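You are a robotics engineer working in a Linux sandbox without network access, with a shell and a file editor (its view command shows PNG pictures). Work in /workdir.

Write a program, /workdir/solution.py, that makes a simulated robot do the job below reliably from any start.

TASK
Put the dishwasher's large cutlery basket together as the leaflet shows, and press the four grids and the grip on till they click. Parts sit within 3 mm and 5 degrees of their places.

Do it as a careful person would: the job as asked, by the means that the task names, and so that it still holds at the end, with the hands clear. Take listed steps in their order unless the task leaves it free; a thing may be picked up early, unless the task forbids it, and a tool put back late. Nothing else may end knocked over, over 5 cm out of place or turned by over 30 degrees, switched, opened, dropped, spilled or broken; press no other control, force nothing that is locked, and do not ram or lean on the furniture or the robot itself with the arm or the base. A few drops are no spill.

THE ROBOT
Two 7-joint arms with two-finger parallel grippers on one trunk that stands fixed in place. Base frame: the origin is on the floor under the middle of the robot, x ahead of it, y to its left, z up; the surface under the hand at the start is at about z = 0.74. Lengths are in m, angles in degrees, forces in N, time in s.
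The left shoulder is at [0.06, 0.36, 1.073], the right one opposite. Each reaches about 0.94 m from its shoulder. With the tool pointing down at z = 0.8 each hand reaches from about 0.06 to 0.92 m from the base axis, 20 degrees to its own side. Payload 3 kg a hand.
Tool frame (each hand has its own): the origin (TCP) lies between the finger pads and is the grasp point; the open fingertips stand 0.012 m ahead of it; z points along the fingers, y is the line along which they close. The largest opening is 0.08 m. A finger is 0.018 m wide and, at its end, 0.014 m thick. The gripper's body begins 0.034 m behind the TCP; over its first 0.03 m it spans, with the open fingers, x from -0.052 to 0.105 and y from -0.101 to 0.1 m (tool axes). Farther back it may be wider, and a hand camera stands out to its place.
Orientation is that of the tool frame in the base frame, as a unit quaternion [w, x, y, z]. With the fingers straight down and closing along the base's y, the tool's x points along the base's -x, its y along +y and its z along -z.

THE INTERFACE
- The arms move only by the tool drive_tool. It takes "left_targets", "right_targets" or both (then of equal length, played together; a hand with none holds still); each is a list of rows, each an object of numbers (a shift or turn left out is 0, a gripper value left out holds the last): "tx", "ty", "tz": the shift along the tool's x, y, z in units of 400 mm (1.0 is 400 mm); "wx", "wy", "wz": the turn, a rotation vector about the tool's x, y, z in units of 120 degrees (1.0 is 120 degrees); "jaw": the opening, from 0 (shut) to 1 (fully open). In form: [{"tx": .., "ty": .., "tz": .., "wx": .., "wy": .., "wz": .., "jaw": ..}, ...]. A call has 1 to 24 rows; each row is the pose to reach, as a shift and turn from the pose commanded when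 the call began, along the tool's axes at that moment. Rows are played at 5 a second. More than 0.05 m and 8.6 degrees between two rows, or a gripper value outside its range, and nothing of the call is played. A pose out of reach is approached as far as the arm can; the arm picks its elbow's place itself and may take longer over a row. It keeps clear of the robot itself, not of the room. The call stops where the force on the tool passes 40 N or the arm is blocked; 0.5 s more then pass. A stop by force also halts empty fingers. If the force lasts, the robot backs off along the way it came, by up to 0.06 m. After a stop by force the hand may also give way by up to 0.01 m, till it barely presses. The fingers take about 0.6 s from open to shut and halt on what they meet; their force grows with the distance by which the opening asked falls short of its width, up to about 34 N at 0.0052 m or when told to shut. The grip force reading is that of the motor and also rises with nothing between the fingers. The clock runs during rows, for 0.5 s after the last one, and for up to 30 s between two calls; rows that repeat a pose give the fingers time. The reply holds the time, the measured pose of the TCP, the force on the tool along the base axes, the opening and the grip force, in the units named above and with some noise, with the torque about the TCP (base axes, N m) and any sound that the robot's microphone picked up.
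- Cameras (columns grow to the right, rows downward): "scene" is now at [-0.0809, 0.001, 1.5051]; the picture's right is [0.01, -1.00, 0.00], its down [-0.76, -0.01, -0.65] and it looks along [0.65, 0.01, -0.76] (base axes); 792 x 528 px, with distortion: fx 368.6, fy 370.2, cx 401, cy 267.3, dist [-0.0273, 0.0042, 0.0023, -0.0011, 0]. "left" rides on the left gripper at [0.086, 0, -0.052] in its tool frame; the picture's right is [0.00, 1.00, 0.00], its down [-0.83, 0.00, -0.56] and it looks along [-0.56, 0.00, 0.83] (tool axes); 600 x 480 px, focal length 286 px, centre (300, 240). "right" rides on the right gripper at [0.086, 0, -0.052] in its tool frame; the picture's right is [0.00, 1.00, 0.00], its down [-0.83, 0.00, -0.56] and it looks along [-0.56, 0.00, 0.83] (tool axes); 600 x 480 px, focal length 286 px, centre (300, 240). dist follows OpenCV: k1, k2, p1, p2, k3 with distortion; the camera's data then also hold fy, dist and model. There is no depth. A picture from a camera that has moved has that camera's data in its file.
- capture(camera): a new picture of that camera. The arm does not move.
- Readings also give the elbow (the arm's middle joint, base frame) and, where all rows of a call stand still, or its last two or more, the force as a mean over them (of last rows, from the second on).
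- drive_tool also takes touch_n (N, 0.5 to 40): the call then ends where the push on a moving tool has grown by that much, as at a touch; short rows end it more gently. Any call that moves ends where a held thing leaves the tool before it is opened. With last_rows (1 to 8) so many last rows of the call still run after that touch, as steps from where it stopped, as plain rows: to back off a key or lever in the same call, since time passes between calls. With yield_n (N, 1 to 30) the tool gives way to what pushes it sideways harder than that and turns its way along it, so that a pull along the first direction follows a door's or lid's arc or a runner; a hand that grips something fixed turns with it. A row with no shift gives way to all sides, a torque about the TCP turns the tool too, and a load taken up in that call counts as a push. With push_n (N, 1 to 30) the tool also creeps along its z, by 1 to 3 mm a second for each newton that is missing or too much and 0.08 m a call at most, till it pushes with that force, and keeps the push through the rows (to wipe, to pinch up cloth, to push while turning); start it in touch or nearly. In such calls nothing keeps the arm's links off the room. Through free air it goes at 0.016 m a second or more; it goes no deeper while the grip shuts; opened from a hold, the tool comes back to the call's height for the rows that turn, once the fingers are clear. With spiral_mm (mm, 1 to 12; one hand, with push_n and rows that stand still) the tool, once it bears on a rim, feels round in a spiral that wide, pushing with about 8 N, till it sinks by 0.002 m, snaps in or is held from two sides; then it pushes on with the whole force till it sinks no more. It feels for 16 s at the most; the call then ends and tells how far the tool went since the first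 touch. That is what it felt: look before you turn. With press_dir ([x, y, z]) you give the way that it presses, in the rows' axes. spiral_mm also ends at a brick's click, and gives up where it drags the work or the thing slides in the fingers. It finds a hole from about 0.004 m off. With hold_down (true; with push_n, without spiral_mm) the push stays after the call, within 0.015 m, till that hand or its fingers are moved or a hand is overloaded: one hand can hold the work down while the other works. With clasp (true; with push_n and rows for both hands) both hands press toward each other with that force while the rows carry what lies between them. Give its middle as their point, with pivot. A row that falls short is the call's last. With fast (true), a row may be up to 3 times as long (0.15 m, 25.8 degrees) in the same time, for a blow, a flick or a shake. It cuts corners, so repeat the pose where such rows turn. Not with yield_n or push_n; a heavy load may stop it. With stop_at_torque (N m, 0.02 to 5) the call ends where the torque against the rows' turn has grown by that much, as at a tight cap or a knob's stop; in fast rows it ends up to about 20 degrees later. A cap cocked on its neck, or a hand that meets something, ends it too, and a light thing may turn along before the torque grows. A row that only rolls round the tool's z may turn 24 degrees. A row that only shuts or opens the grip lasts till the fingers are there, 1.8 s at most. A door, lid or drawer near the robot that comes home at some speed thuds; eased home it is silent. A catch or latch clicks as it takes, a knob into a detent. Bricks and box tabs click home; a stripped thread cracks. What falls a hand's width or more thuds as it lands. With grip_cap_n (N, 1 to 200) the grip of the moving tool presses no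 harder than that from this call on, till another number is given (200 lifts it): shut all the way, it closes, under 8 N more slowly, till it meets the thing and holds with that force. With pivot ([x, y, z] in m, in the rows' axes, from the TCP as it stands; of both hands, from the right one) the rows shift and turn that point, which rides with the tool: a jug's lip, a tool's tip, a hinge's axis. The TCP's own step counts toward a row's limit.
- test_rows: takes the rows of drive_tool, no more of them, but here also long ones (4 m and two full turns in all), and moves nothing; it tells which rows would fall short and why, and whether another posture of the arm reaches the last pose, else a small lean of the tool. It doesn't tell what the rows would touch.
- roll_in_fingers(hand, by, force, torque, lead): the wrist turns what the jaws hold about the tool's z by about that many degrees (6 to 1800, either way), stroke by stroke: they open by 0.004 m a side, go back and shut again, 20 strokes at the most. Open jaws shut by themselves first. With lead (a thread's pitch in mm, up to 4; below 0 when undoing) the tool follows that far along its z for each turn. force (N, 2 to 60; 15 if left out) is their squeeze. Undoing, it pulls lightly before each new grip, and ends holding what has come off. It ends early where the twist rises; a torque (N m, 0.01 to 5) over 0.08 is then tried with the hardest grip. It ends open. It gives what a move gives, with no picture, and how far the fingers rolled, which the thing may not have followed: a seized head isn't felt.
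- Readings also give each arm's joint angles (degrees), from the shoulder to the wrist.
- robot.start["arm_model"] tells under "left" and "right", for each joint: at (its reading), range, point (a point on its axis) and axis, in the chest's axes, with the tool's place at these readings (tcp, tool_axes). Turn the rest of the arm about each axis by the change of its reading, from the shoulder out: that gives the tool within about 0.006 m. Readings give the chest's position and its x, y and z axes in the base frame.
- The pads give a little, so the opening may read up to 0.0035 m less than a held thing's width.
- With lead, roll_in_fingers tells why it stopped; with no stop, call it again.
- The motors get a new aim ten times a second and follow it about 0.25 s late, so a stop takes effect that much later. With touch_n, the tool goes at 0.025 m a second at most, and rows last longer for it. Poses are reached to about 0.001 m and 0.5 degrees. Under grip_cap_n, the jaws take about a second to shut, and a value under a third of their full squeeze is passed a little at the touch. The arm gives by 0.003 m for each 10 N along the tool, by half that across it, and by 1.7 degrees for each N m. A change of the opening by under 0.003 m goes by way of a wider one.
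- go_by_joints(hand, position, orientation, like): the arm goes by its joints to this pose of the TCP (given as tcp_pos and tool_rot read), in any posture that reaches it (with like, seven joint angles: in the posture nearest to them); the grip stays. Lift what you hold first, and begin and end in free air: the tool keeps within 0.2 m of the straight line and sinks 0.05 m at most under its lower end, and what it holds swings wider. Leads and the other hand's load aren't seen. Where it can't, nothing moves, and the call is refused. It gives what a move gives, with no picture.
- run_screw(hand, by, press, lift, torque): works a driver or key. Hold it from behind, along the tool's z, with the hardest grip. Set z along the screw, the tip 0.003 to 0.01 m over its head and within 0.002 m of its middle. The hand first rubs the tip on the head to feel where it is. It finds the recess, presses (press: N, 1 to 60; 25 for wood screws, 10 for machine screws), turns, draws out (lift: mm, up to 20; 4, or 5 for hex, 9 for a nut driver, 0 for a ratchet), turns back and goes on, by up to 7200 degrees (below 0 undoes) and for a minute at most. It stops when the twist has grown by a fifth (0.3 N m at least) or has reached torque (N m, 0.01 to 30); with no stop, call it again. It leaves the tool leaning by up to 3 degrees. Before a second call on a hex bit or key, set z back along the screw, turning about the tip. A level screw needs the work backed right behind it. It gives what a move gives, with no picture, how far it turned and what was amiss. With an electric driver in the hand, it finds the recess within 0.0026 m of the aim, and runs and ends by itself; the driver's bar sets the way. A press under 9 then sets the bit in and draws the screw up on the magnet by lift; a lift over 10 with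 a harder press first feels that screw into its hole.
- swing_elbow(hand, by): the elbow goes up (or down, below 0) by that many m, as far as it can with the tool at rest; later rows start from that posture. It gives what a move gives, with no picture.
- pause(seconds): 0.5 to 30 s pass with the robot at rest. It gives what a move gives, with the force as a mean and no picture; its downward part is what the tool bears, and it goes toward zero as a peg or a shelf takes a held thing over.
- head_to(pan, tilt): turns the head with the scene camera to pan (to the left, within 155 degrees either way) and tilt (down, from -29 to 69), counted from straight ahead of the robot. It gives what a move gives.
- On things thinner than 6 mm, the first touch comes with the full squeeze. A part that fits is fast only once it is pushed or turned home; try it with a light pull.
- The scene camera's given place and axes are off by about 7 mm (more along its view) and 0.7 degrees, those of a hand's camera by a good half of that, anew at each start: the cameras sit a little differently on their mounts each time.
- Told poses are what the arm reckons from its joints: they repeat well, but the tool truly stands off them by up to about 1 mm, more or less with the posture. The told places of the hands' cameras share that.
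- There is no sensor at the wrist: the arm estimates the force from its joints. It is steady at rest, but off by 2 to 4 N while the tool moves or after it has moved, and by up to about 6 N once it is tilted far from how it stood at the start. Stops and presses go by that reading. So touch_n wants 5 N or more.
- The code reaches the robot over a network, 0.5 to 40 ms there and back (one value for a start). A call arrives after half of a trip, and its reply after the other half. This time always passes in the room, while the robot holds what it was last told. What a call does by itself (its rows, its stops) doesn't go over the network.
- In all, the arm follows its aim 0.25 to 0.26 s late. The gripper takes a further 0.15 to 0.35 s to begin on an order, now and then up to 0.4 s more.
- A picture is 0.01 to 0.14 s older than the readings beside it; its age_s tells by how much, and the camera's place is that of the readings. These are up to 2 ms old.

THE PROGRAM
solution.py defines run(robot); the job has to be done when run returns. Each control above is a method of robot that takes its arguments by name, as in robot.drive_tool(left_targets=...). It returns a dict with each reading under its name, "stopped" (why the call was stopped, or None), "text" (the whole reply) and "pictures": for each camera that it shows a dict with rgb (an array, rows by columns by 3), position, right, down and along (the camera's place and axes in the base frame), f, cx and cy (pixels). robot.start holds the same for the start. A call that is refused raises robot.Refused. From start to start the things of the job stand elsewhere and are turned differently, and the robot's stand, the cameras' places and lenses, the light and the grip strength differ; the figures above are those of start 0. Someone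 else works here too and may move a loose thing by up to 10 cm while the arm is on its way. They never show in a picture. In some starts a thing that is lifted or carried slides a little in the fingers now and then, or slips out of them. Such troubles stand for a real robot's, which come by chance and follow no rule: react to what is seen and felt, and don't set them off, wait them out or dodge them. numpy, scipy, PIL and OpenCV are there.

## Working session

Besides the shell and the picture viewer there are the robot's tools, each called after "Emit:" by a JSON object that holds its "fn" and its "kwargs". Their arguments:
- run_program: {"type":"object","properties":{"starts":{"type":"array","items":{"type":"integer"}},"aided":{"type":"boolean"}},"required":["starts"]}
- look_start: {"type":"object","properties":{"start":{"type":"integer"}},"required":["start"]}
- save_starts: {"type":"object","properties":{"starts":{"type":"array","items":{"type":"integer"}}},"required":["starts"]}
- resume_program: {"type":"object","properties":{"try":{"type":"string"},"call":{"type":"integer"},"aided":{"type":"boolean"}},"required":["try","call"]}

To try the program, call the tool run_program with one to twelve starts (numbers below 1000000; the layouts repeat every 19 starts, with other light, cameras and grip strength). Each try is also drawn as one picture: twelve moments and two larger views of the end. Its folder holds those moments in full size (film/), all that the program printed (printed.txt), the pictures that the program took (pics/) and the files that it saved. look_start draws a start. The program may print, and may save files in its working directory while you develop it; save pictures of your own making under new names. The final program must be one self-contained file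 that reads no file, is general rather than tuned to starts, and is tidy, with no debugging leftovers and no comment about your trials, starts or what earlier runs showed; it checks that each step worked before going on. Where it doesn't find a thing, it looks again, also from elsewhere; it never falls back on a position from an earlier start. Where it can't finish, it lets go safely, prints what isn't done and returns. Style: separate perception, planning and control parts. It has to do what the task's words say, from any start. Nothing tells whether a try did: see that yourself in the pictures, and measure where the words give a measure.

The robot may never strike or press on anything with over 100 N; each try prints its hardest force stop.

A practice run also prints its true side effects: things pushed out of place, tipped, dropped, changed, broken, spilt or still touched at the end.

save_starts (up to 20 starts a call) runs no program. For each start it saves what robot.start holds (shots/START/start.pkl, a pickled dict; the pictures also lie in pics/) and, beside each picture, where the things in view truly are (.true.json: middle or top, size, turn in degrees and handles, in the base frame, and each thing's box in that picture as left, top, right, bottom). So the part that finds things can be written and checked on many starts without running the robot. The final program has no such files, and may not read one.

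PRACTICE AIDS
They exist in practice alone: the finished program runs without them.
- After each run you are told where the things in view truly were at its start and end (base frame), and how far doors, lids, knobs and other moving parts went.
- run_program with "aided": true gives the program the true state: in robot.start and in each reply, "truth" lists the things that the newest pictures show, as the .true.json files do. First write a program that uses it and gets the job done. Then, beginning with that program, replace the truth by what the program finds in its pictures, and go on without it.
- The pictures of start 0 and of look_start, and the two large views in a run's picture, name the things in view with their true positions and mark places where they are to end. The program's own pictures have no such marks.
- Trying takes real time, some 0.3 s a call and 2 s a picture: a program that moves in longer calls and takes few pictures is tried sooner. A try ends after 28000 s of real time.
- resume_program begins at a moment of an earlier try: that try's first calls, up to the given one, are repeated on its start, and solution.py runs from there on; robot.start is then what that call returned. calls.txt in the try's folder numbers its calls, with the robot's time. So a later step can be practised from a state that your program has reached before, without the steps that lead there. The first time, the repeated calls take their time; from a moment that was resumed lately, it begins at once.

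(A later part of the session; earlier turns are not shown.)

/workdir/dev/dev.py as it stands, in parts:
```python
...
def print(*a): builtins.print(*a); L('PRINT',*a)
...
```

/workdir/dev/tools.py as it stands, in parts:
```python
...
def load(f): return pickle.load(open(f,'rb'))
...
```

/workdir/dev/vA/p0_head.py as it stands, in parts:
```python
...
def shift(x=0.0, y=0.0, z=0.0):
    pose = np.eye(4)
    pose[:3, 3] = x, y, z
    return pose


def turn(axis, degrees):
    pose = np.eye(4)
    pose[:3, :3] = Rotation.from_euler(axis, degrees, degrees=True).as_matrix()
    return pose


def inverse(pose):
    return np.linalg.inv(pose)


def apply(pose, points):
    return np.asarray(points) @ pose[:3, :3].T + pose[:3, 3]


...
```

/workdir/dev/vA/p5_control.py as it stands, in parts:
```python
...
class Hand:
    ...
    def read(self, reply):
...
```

View /workdir/pics/a.png

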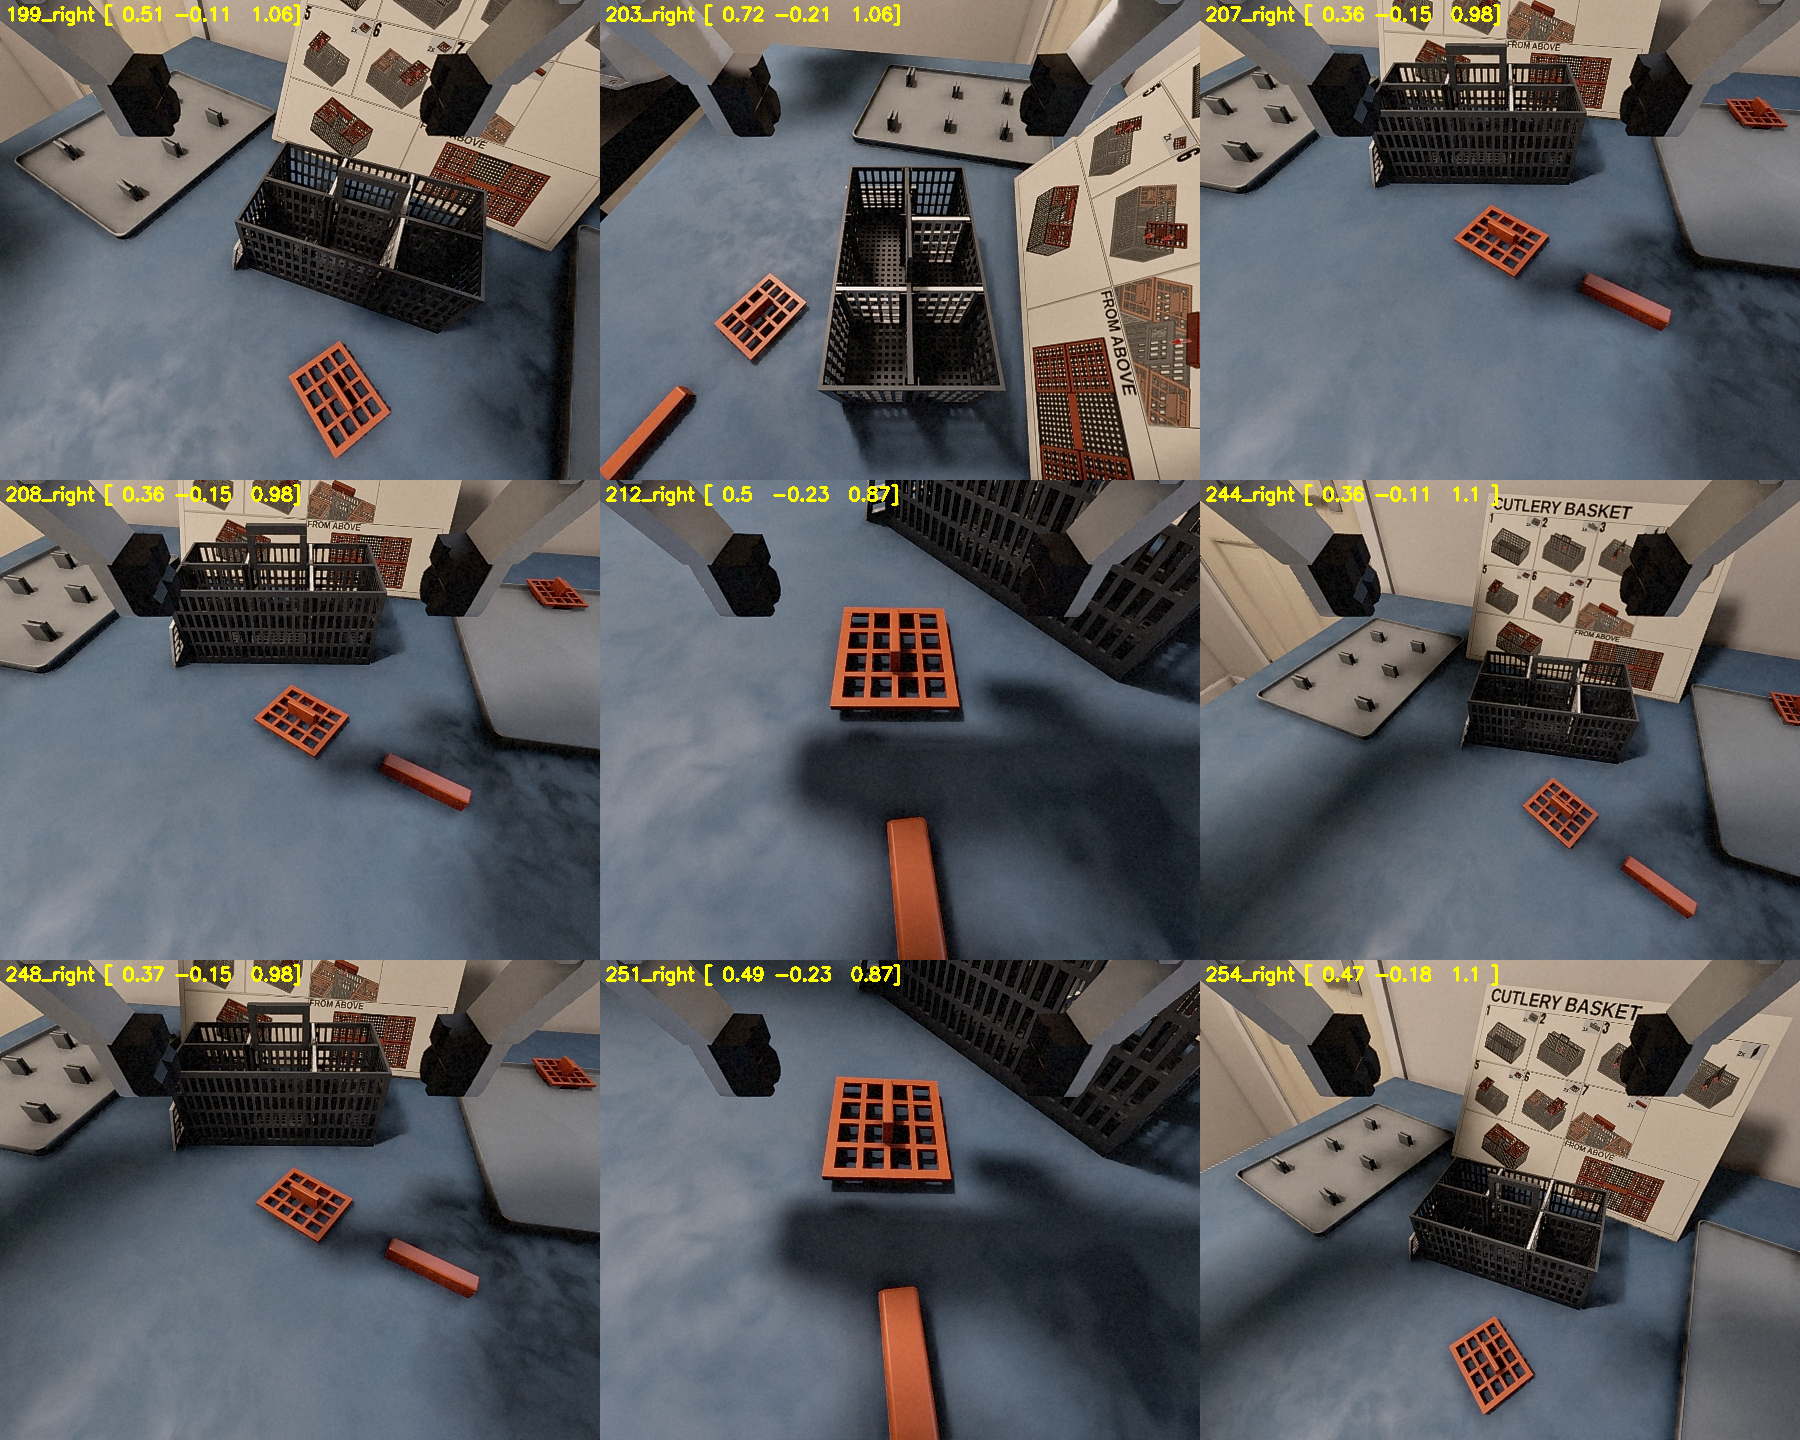

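```bash
cd /workdir/runs; for r in $(grep -l "^DROP" */log.txt); do echo "== $r $(tail -2 $(dirname $r)/printed.txt | head -1 | cut -c1-90)"; awk '/^DROP/{print; n=0; on=1; next} on&&/>> (pick|drag)/{print; on=0}' $r | cut -c1-110 | paste - - | cut -c1-130; done 2>/dev/null | head -120
```

```text
== 017_start0/log.txt 
DROP 1 divider 9 13 [593.16 122.61 892.11] 83	DROP 2 divider 14 15 [545.44   2.2  892.05] 100
DROP 3 divider 15 16 [517.91  95.4  892.05] 117	DROP 4 divider 5 17 [607.36 378.51 892.05] 134
DROP 5 grid 19 26 [581.24 -55.14 895.52] 160	DROP 6 grid 9 27 [ 608.28 -285.34  892.22] 177
DROP 7 grid 8 19 [ 616.98 -147.65  892.43] 194	DROP 8 grid 1 17 [ 769.98 -176.19  839.22] 211
DROP 9 grip 18 19 [531.68  48.8  892.  ] 231	
== 017_start13/log.txt 
DROP 1 divider 29 32 [638.12 130.97 892.18] 84	DROP 2 divider 28 31 [638.12  87.9  892.03] 102
DROP 3 divider 8 15 [658.88 268.13 892.11] 119	DROP 4 divider 7 15 [621.34 288.03 892.09] 136
DROP 5 grid 12 30 [ 613.32 -243.15  895.32] 161	DROP 6 grid 10 24 [607.31 -62.1  896.04] 180
DROP 7 grid 1 21 [ 759.52 -367.6   836.83] 199	DROP 8 grid 6 11 [596.1    8.1  892.15] 216
DROP 9 grip 12 17 [586.76 -14.91 892.58] 236	
== 017_start2/log.txt 
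DROP 1 divider 0 23 [621.75 236.06 813.04] 86	DROP 2 divider 7 13 [653.33 132.38 892.03] 103
DROP 3 divider 7 22 [538.97 316.23 892.13] 122	DROP 4 divider 3 14 [706.77 353.64 892.06] 139
DROP 5 grid 9 10 [559.73 -79.13 892.04] 165	DROP 6 grid 1 19 [ 606.42 -521.28  837.23] 182
DROP 7 grid 4 17 [ 547.15 -374.47  893.39] 199	DROP 8 grid 8 20 [ 629.79 -349.13  892.1 ] 222
== 017_start3/log.txt 
DROP 0 handle wall 10 16 [610.7  153.55 892.2 ] 54	DROP 1 divider 10 13 [673.49  91.54 892.06] 74
DROP 2 divider 11 16 [682.3   91.32 892.02] 91	DROP 3 divider 5 17 [757.33 374.28 892.21] 108
DROP 4 divider 1 17 [691.44 443.3  838.  ] 125	DROP 6 grid 3 17 [ 718.94 -459.52  893.24] 154
DROP 8 grid 10 19 [540.65 -34.31 892.26] 174	DROP 9 grip 16 18 [621.13  19.53 892.8 ] 194
== 017_start5/log.txt 
DROP 1 divider 28 33 [531.    95.84 892.05] 84	DROP 2 divider 12 18 [577.32 111.2  892.01] 101
DROP 3 divider 13 33 [650.35 323.88 892.05] 118	DROP 4 divider 7 17 [578.81 253.04 892.07] 135
DROP 5 grid 4 22 [ 640.3  -159.6   895.47] 160	DROP 6 grid 20 30 [ 572.1  -133.05  892.47] 178
DROP 7 grid 5 23 [ 686.1  -401.86  892.72] 195	DROP 8 grid 4 18 [ 727.18 -188.62  892.48] 212
DROP 9 grip 1 17 [ 581.74 -356.53  835.36] 232	
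== 017_start6/log.txt 
DROP 1 divider 4 15 [660.83 280.18 892.06] 83	DROP 2 divider 13 16 [534.81  76.15 892.09] 100
DROP 3 divider 15 17 [589.75  39.77 892.07] 117	DROP 4 divider 12 16 [606.8  153.54 892.02] 134
DROP 5 grid 11 13 [485.28 -44.5  895.61] 157	DROP 6 grid 2 14 [727.   -61.64 863.97] 174
DROP 7 grid 2 19 [ 687.76 -458.36  864.86] 191	DROP 8 grid 7 19 [579.76 -91.65 892.09] 208
== 019_start0/log.txt 
DROP 0 11 16	
== 019_start2/log.txt 
DROP 0 8 21	
== 020_start0/log.txt done
DROP 1 1 14	  >> pick divider [725.9 334.1 744.6] yaw 93.2 lean 1.0 err [-3.9  0.1  0.6] 0.2
DROP 3 9 17	  >> pick_by_face divider [599.3 307.6 745.7] yaw -138.6 lean 90.0 err [-5.8 -0.4  0.7] 1.4
== 020_start2/log.txt done
DROP 1 4 19	  >> pick divider [718.  241.8 741.6] yaw 93.1 lean 0.2 err [ 0.9 -2.2 -2.4] -1.9
DROP 3 5 17	  >> pick_by_face divider [484.9 243.9 747.3] yaw 108.1 lean 91.1 err [-1.2 -0.5  1.5] -0.9
== 020_start3/log.txt done
DROP 1 8 26	  >> pick divider [687.8 329.8 743.3] yaw 88.6 lean 0.2 err [ 0.7 -0.1 -0.7] -0.4
DROP 3 6 16	  >> pick_by_face divider [772.9  68.3 743.2] yaw -152.2 lean 89.3 err [-1.6  1.2  2.7] -0.2
== 022_start1/log.txt FAILED 8 a grid isn't where it was
DROP 2 8 15	  >> pick divider [615.2 349.5 742.9] yaw 83.3 lean 0.2 err [ 0.1 -0.6 -1.1] 0.3
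DROP 6 4 19	  >> pick grid [587.9 -64.4 738.8] yaw 92.1 lean 0.4 err [ 1.  -0.4 -0.7] 0.1
DROP 8 14 25	  >> pick grid [439.9  -1.4 861.4] yaw 14.6 lean 7.9 err [-26.7 -36.4  35.8] 5.6
== 022_start12/log.txt FAILED 4 a divider isn't where it was
DROP 1 11 18	  >> pick divider [712.7 463.5 743.7] yaw 86.1 lean 0.3 err [-1.1 -0.5 -0.3] 2.1
== 022_start4/log.txt FAILED 8 no grasp takes the grid to its place
DROP 1 7 30	  >> pick divider [722.  256.3 741.6] yaw 91.0 lean 0.3 err [ 2.2 -0.6 -2.4] -1.0
DROP 5 17 26	  >> pick grid [ 674.6 -242.8  742.5] yaw 67.2 lean 2.1 err [ 0.6  5.8 -2. ] -2.8
== 022_start7/log.txt done
DROP 1 6 25	  >> pick divider [769.2 310.9 744. ] yaw 84.8 lean 0.5 err [ 0.9  0.  -0. ] -1.2
DROP 5 10 15	  >> pick grid [ 603.2 -472.3  743.3] yaw 16.6 lean 1.3 err [ 0.5 -0.4 -1.2] -0.4
DROP 7 10 14	  >> pick grid [715.6   9.1 823.6] yaw 60.0 lean 0.6 err [ 0.6 -1.8 -0.9] 0.0
DROP 9 6 18	  >> pick grip [ 686.7 -315.9  741.6] yaw 76.8 lean 3.2 err [ 1.3 -0.7 -2.4] -0.2
== 022_start9/log.txt FAILED 7 the grid doesn't go in
DROP 4 4 20	  >> pick_by_face divider [670.4 447.9 746. ] yaw 99.2 lean 91.5 err [ 0.8 -0.  -0.1] 0.2
DROP 6 10 30	  >> pick grid [726.5  35.9 862.2] yaw 84.2 lean 3.0 err [  5.8 -83.5  36.6] -88.8
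```

```bash
cd /workdir/dev; cat e9.py; cat > /tmp/d17.py <<'E'
exec(open('/workdir/dev/tools.py').read())
for r in sorted(glob.glob('/workdir/runs/017_start*')):
    fs=sorted(glob.glob(r+'/dt*.pkl'),key=lambda f:int(os.path.basename(f)[2:-4]))
    if not fs: continue
    print(r[-8:],[os.path.basename(f) for f in fs][-1])
    seen={}
    for f in fs:
        for o in load(f):
            if 'centre' in o and 'yaw' in o: seen[o['name'],tuple(np.round(o['centre'],2))]=(o,os.path.basename(f))
    b=[o for o,_ in seen.values() if o['name'].startswith('large')][0]; B=inverse(shift(*b['centre'][:2],.74)@turn('z',b['yaw']))
    print('   basket',b['centre'],b['yaw'])
    for o,f in seen.values():
        if o['name'].startswith(('small','spoon','handle')):
            z=o['centre'][2]
            if o['name'].startswith('small') and abs(z-.788)<.0015: continue
            if o['name'].startswith('spoon') and z<.757: continue
            print('   ',f,o['name'][:14],np.round(apply(B,o['centre'])*1000),round(o['yaw']-b['yaw']),o['size'])
E
python3 /tmp/d17.py
```

```text
# drop experiment
def emulate_slip(hand, poses, j):
    """play poses up to j, open, go on 4 rows, shut"""
    while j > 18:
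        hand.drive(poses[:12]); poses, j = poses[12:], j - 12
    batch = (list(poses) + [poses[-1]] * 6)[:j + 5]
    rows = hand.rows(batch); r = rows[hand.side + '_targets']
    r[j]['jaw'] = (hand.gap + 0.005) / WIDE
    hand.load = None
    hand.read(hand.robot.drive_tool(**rows)); hand.grip(0)
    return batch[j]

def run(robot):
    job = Job(_Robot(robot)); rng = np.random.default_rng(int(abs(robot.start['left_tcp_pos'][0]) * 1e6 + robot.start['pictures']['left']['rgb'].sum()))
    job.persist(job.get_ready); out = []
    first = rng.random() < 0.5
    for n, (kind, seat) in enumerate(STEPS):
        try:
            if kind is WALL and first:
                job.persist(job.fit_part, kind, seat); continue
            hand = job.fetch(kind, seat)
            _, goal, _ = plan_setting(hand.side, kind, hand.hold, both_ways(job.scene.basket.pose @ seat), job.scene.cloud())
            job.park(job.other(hand))
            poses = job.find_way(hand, raised(goal @ hand.hold, CRUISE - goal[2, 3]))
            j = int(rng.integers(0, len(poses))); hold = hand.hold
            at = emulate_slip(hand, poses, j) @ inverse(hold)
            where = np.r_[(at[:2, 3] + hand.pose[:2, 3]) / 2, TABLE]
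            pic = job.look(hand, where, 0.36, [bearing(hand.side, where)], 5)
            pickle.dump(_flat(['drop', job.scene, pic, kind, at]), open('d%d.pkl' % n, 'wb')); pickle.dump(_st['truth'], open('dt%d.pkl' % n, 'wb'))
            L('DROP', n, kind.name, j, len(poses), vec(at)[:3], _st['n'])
        except Trouble as e:
            L('TROUBLE', n, e)Traceback (most recent call last):
  File "/tmp/d17.py", line 1, in <module>
    exec(open('/workdir/dev/tools.py').read())
    ~~~~^^^^^^^^^^^^^^^^^^^^^^^^^^^^^^^^^^^^^^
  File "<string>", line 4, in <module>
NameError: name 'np' is not defined
```

```bash
cd /workdir/dev; cp /tmp/d17.py d17.py; python3 d17.py
```

```text
7_start0 dt9.pkl
   basket [0.533, 0.048, 0.786] -33.0
    dt9.pkl handle wall [ 0.  0. 68.] 0 [0.217, 0.014, 0.128]
    dt9.pkl small divider [ 57. 100.   1.] -83 [0.058, 0.003, 0.088]
    dt8.pkl handle grip [ 424. -165.   12.] 62 [0.072, 0.014, 0.016]
    dt9.pkl small divider [  -9. -293.    1.] -79 [0.058, 0.003, 0.088]
    dt9.pkl small divider [ 18. 118.   4.] 88 [0.058, 0.003, 0.088]
    dt9.pkl small divider [-167.  286.    5.] -61 [0.058, 0.003, 0.088]
    dt9.pkl handle grip [ -1.  -1. 131.] 0 [0.072, 0.014, 0.016]
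_start13 dt9.pkl
   basket [0.596, 0.09, 0.786] -8.0
    dt9.pkl handle wall [ 0.  0. 68.] 180 [0.217, 0.014, 0.128]
    dt9.pkl small divider [ 72. -31.  38.] 0 [0.058, 0.003, 0.088]
    dt8.pkl handle grip [  22. -419.   12.] -159 [0.072, 0.014, 0.016]
    dt9.pkl small divider [21. 20. 53.] 177 [0.058, 0.003, 0.088]
    dt9.pkl small divider [-14. 173.   1.] -88 [0.058, 0.003, 0.088]
    dt9.pkl small divider [-59. 166.   4.] -124 [0.058, 0.003, 0.088]
    dt7.pkl spoon grid [  28. -136.   17.] -85 [0.074, 0.061, 0.025]
    dt9.pkl spoon grid [  -6. -111.   17.] 23 [0.074, 0.061, 0.025]
    dt9.pkl handle grip [-82. -76.   8.] 5 [0.072, 0.014, 0.016]
7_start2 dt8.pkl
   basket [0.62, -0.026, 0.786] -161.0
    dt8.pkl handle wall [-0. -0. 68.] 180 [0.217, 0.014, 0.128]
    dt6.pkl spoon grid [206. 332.  18.] 246 [0.074, 0.061, 0.025]
    dt8.pkl spoon grid [-76. 470.  18.] 105 [0.074, 0.061, 0.025]
    dt8.pkl handle grip [ 39. 541.  12.] 19 [0.072, 0.014, 0.016]
    dt8.pkl small divider [  -9. -126.    1.] 83 [0.058, 0.003, 0.088]
    dt8.pkl small divider [ -30. -458.   13.] -14 [0.058, 0.003, 0.088]
    dt8.pkl spoon grid [74. 32. 99.] 1 [0.074, 0.061, 0.025]
    dt8.pkl spoon grid [181. 307.  17.] 241 [0.074, 0.061, 0.025]
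    dt8.pkl spoon grid [ 89. 293.  18.] 195 [0.074, 0.061, 0.025]
7_start3 dt9.pkl
   basket [0.622, 0.019, 0.786] -36.0
    dt9.pkl handle wall [-77. 101.  64.] -17 [0.217, 0.014, 0.128]
    dt9.pkl spoon grid [ 208. -216.   17.] 169 [0.074, 0.061, 0.025]
    dt9.pkl spoon grid [ 357. -329.   17.] -127 [0.074, 0.061, 0.025]
    dt8.pkl handle grip [ 385. -175.   12.] -113 [0.072, 0.014, 0.016]
    dt9.pkl small divider [ 66. 123.   1.] 14 [0.058, 0.003, 0.088]
    dt2.pkl small divider [-82. 317.  20.] -95 [0.058, 0.003, 0.088]
    dt9.pkl small divider [-142.  359.    5.] -32 [0.058, 0.003, 0.088]
    dt9.pkl small divider [-74. 307.   5.] -111 [0.058, 0.003, 0.088]
    dt9.pkl handle grip [-3.  6. 11.] 172 [0.072, 0.014, 0.016]
7_start5 dt9.pkl
   basket [0.463, 0.02, 0.786] -24.0
    dt9.pkl handle wall [ 1.  0. 68.] 180 [0.217, 0.014, 0.128]
    dt9.pkl small divider [ -6. 116.   1.] 115 [0.058, 0.003, 0.088]
    dt7.pkl spoon grid [359. -86.  18.] 176 [0.074, 0.061, 0.025]
    dt6.pkl spoon grid [ 431. -337.   18.] -121 [0.074, 0.061, 0.025]
    dt8.pkl handle grip [ 260. -294.   12.] 179 [0.072, 0.014, 0.016]
    dt9.pkl small divider [ 19. 113.   4.] -100 [0.058, 0.003, 0.088]
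    dt9.pkl small divider [ 82. 300.  10.] -149 [0.058, 0.003, 0.088]
    dt9.pkl small divider [-44. 221.   1.] -79 [0.058, 0.003, 0.088]
    dt9.pkl spoon grid [162. -82.  17.] -42 [0.074, 0.061, 0.025]
    dt9.pkl spoon grid [327. -69.  19.] 182 [0.074, 0.061, 0.025]
    dt9.pkl handle grip [ 262. -296.   12.] 181 [0.072, 0.014, 0.016]
7_start6 dt8.pkl
   basket [0.535, 0.018, 0.786] -151.0
    dt8.pkl handle wall [-0.  0. 68.] 180 [0.217, 0.014, 0.128]
    dt3.pkl small divider [-199. -174.   19.] 75 [0.058, 0.003, 0.088]
    dt8.pkl handle grip [128. 379.  12.] 296 [0.072, 0.014, 0.016]
    dt8.pkl small divider [ 29. -41.  33.] 207 [0.058, 0.003, 0.088]
    dt8.pkl small divider [-19.  31.  22.] 89 [0.058, 0.003, 0.088]
    dt8.pkl small divider [-200. -174.   19.] 75 [0.058, 0.003, 0.088]
    dt8.pkl small divider [-113. -123.    1.] 201 [0.058, 0.003, 0.088]
    dt8.pkl spoon grid [64. 32. 31.] 176 [0.074, 0.061, 0.025]
```

```bash
cd /workdir/runs; for s in 1 4 9 12 16; do echo "== $s"; grep -E "^DROP|PRINT|>> trace" 022_start$s/log.txt | cut -c1-110 | uniq | head -14; ls 022_start$s | grep -E "^s.*detect" | tr '\n' ' ' | cut -c1-600; echo; done
```

```text
== 1
DROP 2 8 15
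PRINT Trying again: the divider slipped out of the left hand.
  >> trace divider [537.7 146.8 891.4] yaw 95.6 lean 0.1 err [ 33.6 108.8 147.4] -3.4
PRINT Trying again: the divider slipped out of the left hand.
  >> trace divider [485.  245.  782.4] yaw 92.6 lean 90.5 err [-0.1  0.  41. ] 0.6
DROP 6 4 19
PRINT Trying again: the grid slipped out of the right hand.
  >> trace grid [564.9 -24.7 892.2] yaw 70.5 lean 0.1 err [ 96.9 -57.7  66.7] 61.5
DROP 8 14 25
PRINT Trying again: the grid slipped out of the right hand.
  >> trace grid [644.3  43.4 894.9] yaw 155.3 lean 1.1 err [ 31.1 -13.6  69.4] -33.7
PRINT Trying again: a grid isn't where it was.
PRINT FAILED 8 a grid isn't where it was
PRINT calls 556 pics 136 sim 930 real 1696 cpu 369 blocked 0
s005_detect_leaflet.pkl s037_detect_wall.pkl s064_detect_divider.pkl s067_detect_divider.pkl s113_detect_divider.pkl s186_detect_divider.pkl s236_detect_grid.pkl s239_detect_grid.pkl s282_detect_grid.pkl s350_detect_grid.pkl s353_detect_grid.pkl s356_detect_grid.pkl s359_detect_grid.pkl s362_detect_grid.pkl s365_detect_grid.pkl s368_detect_grid.pkl s373_detect_grid.pkl s376_detect_grid.pkl s379_detect_grid.pkl s382_detect_grid.pkl s385_detect_grid.pkl s386_detect_grid.pkl s389_detect_grid.pkl s394_detect_grid.pkl s397_detect_grid.pkl s400_detect_grid.pkl s403_detect_grid.pkl s406_detect_grid.p

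== 4
PRINT Trying again: the handle wall slipped out of the left hand.
  >> trace handle wall [526.7 303.5 783.4] yaw 92.6 lean 0.1 err [-1.2 -0.4 39.4] 0.6
DROP 1 7 30
PRINT Trying again: the divider slipped out of the left hand.
  >> trace divider [559.8 229.5 962.5] yaw 105.8 lean 0.4 err [-66.  -23.7 218.5] 13.8
DROP 5 17 26
PRINT Trying again: the grid slipped out of the right hand.
  >> trace grid [ 705.5 -142.9  898.7] yaw -104.8 lean 1.6 err [ 31.8 101.3 154.2] 8.2
PRINT Trying again: no grasp takes the grid to its place.
PRINT Trying again: a grid isn't where it was.
PRINT Trying again: no grasp takes the grid to its place.
PRINT Trying again: a grid isn't where it was.
PRINT FAILED 8 no grasp takes the grid to its place
PRINT calls 399 pics 93 sim 785 real 1556 cpu 384 blocked 1
s005_detect_leaflet.pkl s037_detect_wall.pkl s051_detect_wall.pkl s078_detect_divider.pkl s102_detect_divider.pkl s224_detect_grid.pkl s227_detect_grid.pkl s246_detect_grid.pkl s249_detect_grid.pkl s252_detect_grid.pkl s324_detect_grid.pkl s327_detect_grid.pkl s330_detect_grid.pkl s333_detect_grid.pkl s336_detect_grid.pkl s339_detect_grid.pkl s342_detect_grid.pkl s345_detect_grid.pkl s350_detect_grid.pkl s353_detect_grid.pkl s356_detect_grid.pkl s359_detect_grid.pkl s362_detect_grid.pkl s365_detect_grid.pkl s368_detect_grid.pkl s371_detect_grid.pkl s374_detect_grid.pkl s377_detect_grid.pkl s38

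== 9
DROP 4 4 20
PRINT Trying again: the divider slipped out of the left hand.
  >> trace divider [734.  404.9 892.6] yaw 96.6 lean 0.2 err [ -48.9 -121.2  148.6] -4.4
DROP 6 10 30
PRINT Trying again: the grid slipped out of the right hand.
  >> trace grid [ 781.7 -219.2  890.7] yaw 69.6 lean 0.3 err [ 16.8  12.8 146.2] -7.4
PRINT Trying again: a grid isn't where it was.
PRINT Trying again: the fingers didn't get hold of the grid.
PRINT Trying again: the grid doesn't go in.
PRINT Trying again: the grid can't be lined up with its seat.
PRINT Trying again: the grid doesn't go in.
PRINT FAILED 7 the grid doesn't go in
PRINT calls 1431 pics 379 sim 2894 real 6362 cpu 1566 blocked 53
s005_detect_leaflet.pkl s037_detect_wall.pkl s064_detect_divider.pkl s153_detect_divider.pkl s196_detect_grid.pkl s237_detect_grid.pkl s240_detect_grid.pkl s243_detect_grid.pkl 

== 12
DROP 1 11 18
PRINT Trying again: the divider slipped out of the left hand.
  >> trace divider [787.9 216.4 891.9] yaw 27.5 lean 0.2 err [ -20.1 -237.8  147.9] -56.5
PRINT Trying again: the fallen divider can't be got at.
PRINT Trying again: a divider isn't where it was.
PRINT Trying again: the fallen divider can't be got at.
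PRINT FAILED 4 a divider isn't where it was
PRINT calls 252 pics 68 sim 1114 real 2377 cpu 1063 blocked 0
s005_detect_leaflet.pkl s041_detect_wall.pkl s069_detect_divider.pkl s086_detect_divider.pkl s163_detect_divider.pkl s166_detect_divider.pkl s169_detect_divider.pkl s172_detect_divider.pkl s175_detect_divider.pkl s178_detect_divider.pkl s181_detect_divider.pkl s184_detect_divider.pkl s187_detect_divider.pkl s190_detect_divider.pkl s193_detect_divider.pkl s199_detect_divider.pkl s202_detect_divider.pkl s205_detect_divider.pkl s208_detect_divider.pkl s214_detect_divider.pkl s217_detect_divider.pkl s220_detect_divider.pkl s226_detect_divider.pkl s229_detect_divider.pkl s235_detect_divider.pkl s23

== 16
PRINT Trying again: the handle wall slipped out of the left hand.
  >> trace handle wall [504.9  61.6 845.1] yaw -149.0 lean 0.2 err [  1.1  -0.5 -47.9] -0.0
PRINT FAILED 0 no handle wall is to be seen
PRINT calls 155 pics 46 sim 1118 real 2922 cpu 1642 blocked 0
s005_detect_leaflet.pkl s037_detect_wall.pkl s059_detect_wall.pkl s064_detect_wall.pkl s067_detect_wall.pkl s070_detect_wall.pkl s073_detect_wall.pkl s076_detect_wall.pkl s079_detect_wall.pkl s082_detect_wall.pkl s085_detect_wall.pkl s088_detect_wall.pkl s091_detect_wall.pkl s094_detect_wall.pkl s097_detect_wall.pkl s100_detect_wall.pkl s103_detect_wall.pkl s106_detect_wall.pkl s109_detect_wall.pkl s112_detect_wall.pkl s115_detect_wall.pkl s118_detect_wall.pkl s121_detect_wall.pkl s124_detect_wall.pkl s127_detect_wall.pkl s130_detect_wall.pkl s133_detect_wall.pkl s136_detect_wall.pkl s139_dete
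```

```bash
cd /workdir/dev; cat > cc.py <<'E'
import cv2,sys,numpy as np,glob
ims=[]
for n in sys.argv[2:]:
    f=glob.glob('/workdir/runs/'+n.replace(':','/c')+'_*.png')[0]
    im=cv2.imread(f)[::-1,::-1]; im=np.ascontiguousarray((255*(im/255.)**.7).astype(np.uint8))
    cv2.putText(im,n,(5,20),0,.6,(0,255,255),2); ims.append(im)
c=int(sys.argv[1])
while len(ims)%c: ims.append(0*ims[0])
cv2.imwrite('/workdir/pics/a.png',np.vstack([np.hstack(ims[i:i+c]) for i in range(0,len(ims),c)]))
E
python3 cc.py 3 022_start1:350 022_start1:353 022_start4:246 022_start4:249 022_start9:237 022_start12:086
```

```text
(no output)
```

View /workdir/pics/a.png

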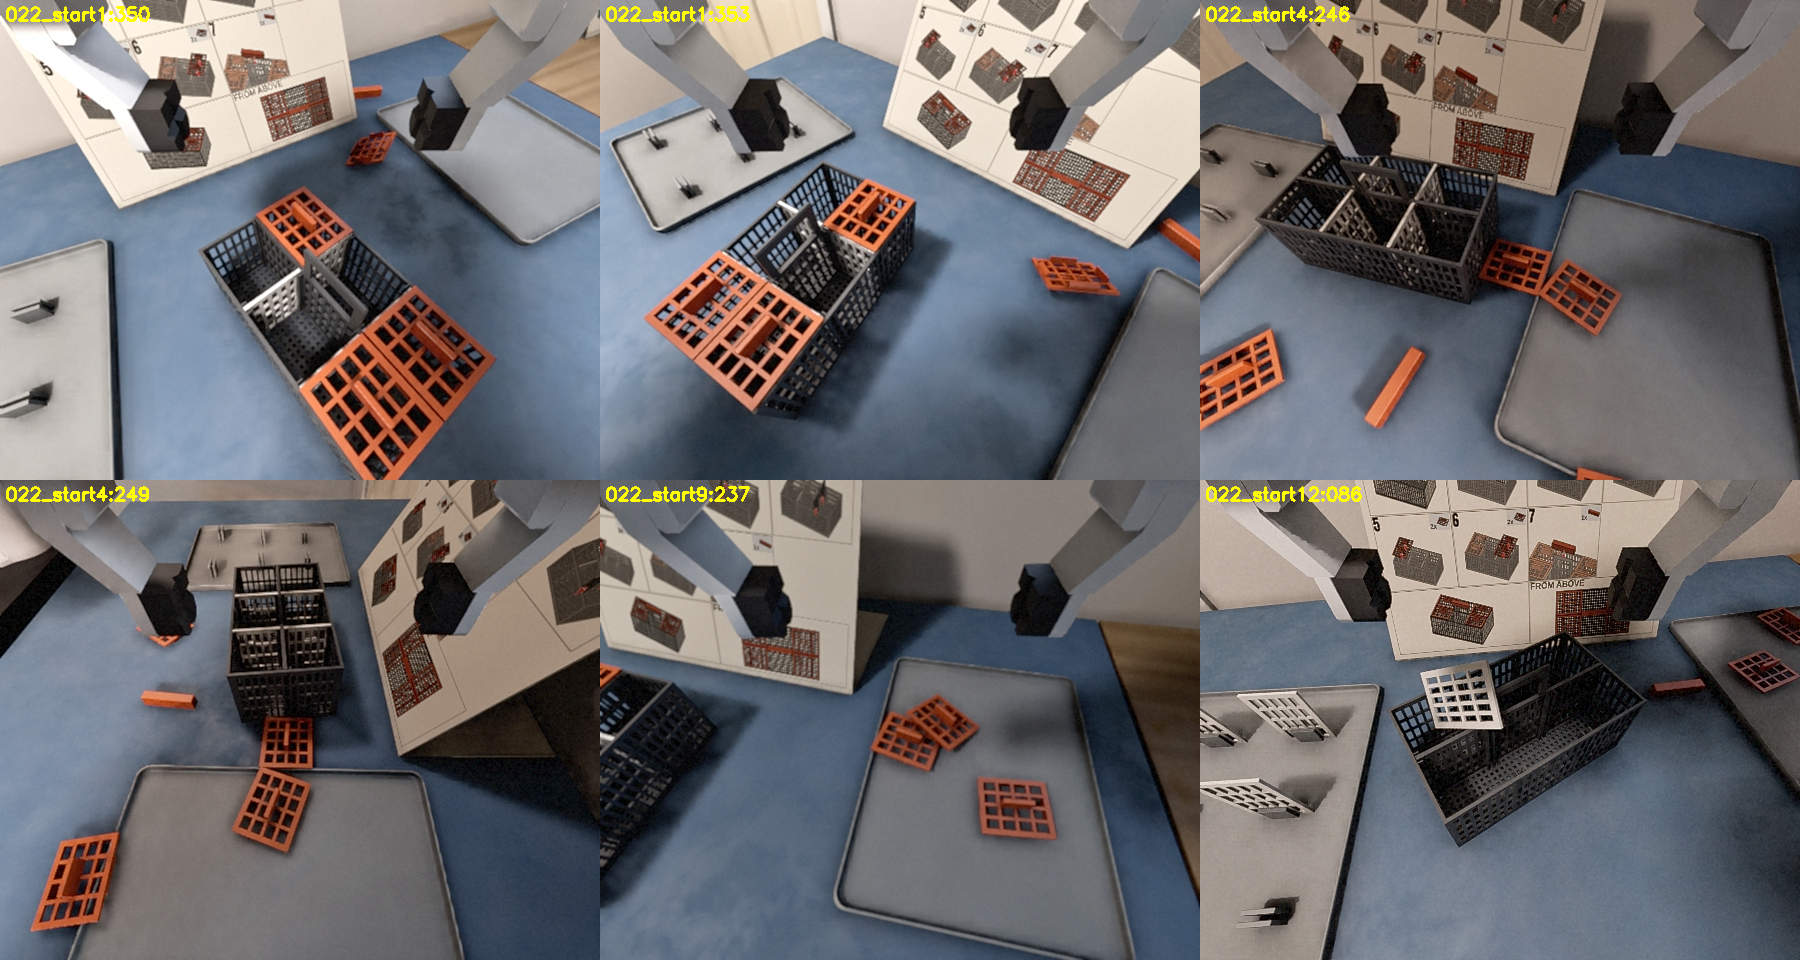

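```bash
cd /workdir/runs; grep -h "go_by_joints" 02[3-9]_*/log.txt 03*/log.txt 2>/dev/null | awk '{for(i=1;i<=NF;i++) if($i ~ /^g=/) print $i}' | sort | uniq -c; for r in 032_* 039_*; do echo -n "$(grep -c go_by $r/calls.txt) "; done; echo; for r in 023_* 024_*; do awk '/== step 9/{on=1} on&&/g=1[0-9]\./{for(i=1;i<=NF;i++) if($i ~ /^g=/) printf "%s ", $i; exit}' $r/log.txt; done; echo; grep -n go_by 039_start143/calls.txt; cat 039_start143/printed.txt
```

```text
      1 g=18.1
      2 g=18.2
      2 g=18.4
      1 g=18.6
      1 g=18.7
      1 g=18.8
      1 g=19.2
      1 g=20.0
      2 g=20.3
      1 g=20.4
      1 g=29.3
      3 g=29.4
      2 g=29.5
      1 g=29.6
      1 g=79.9
      1 g=80.0
      1 g=80.2
1 1 1 3 3 3 1 0 0 1 0 1 0 0 1 1 1 1 1 1 1 2 4 1 
g=13.3 g=13.4 g=13.5 g=13.7 g=13.3 g=13.6 g=13.2 g=13.3 g=13.5 g=13.3 g=13.4 g=13.3 
148:148 295.6 s go_by_joints
Trying again: the handle wall slipped out of the left hand.
Trying again: the divider slipped out of the left hand.
Trying again: the left hand didn't get through: it fell short.
Trying again: the divider slipped out of the left hand.
The basket is put together.awk: fatal: cannot open file `024_start76/log.txt' for reading: No such file or directory
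awk: fatal: cannot open file `024_start77/log.txt' for reading: No such file or directory
awk: fatal: cannot open file `024_start78/log.txt' for reading: No such file or directory
awk: fatal: cannot open file `024_start79/log.txt' for reading: No such file or directory
awk: fatal: cannot open file `024_start80/log.txt' for reading: No such file or directory
awk: fatal: cannot open file `024_start81/log.txt' for reading: No such file or directory
awk: fatal: cannot open file `024_start82/log.txt' for reading: No such file or directory
awk: fatal: cannot open file `024_start83/log.txt' for reading: No such file or directory
awk: fatal: cannot open file `024_start84/log.txt' for reading: No such file or directory
awk: fatal: cannot open file `024_start85/log.txt' for reading: No such file or directory
awk: fatal: cannot open file `024_start86/log.txt' for reading: No such file or directory
awk: fatal: cannot open file `024_start87/log.txt' for reading: No such file or directory
```

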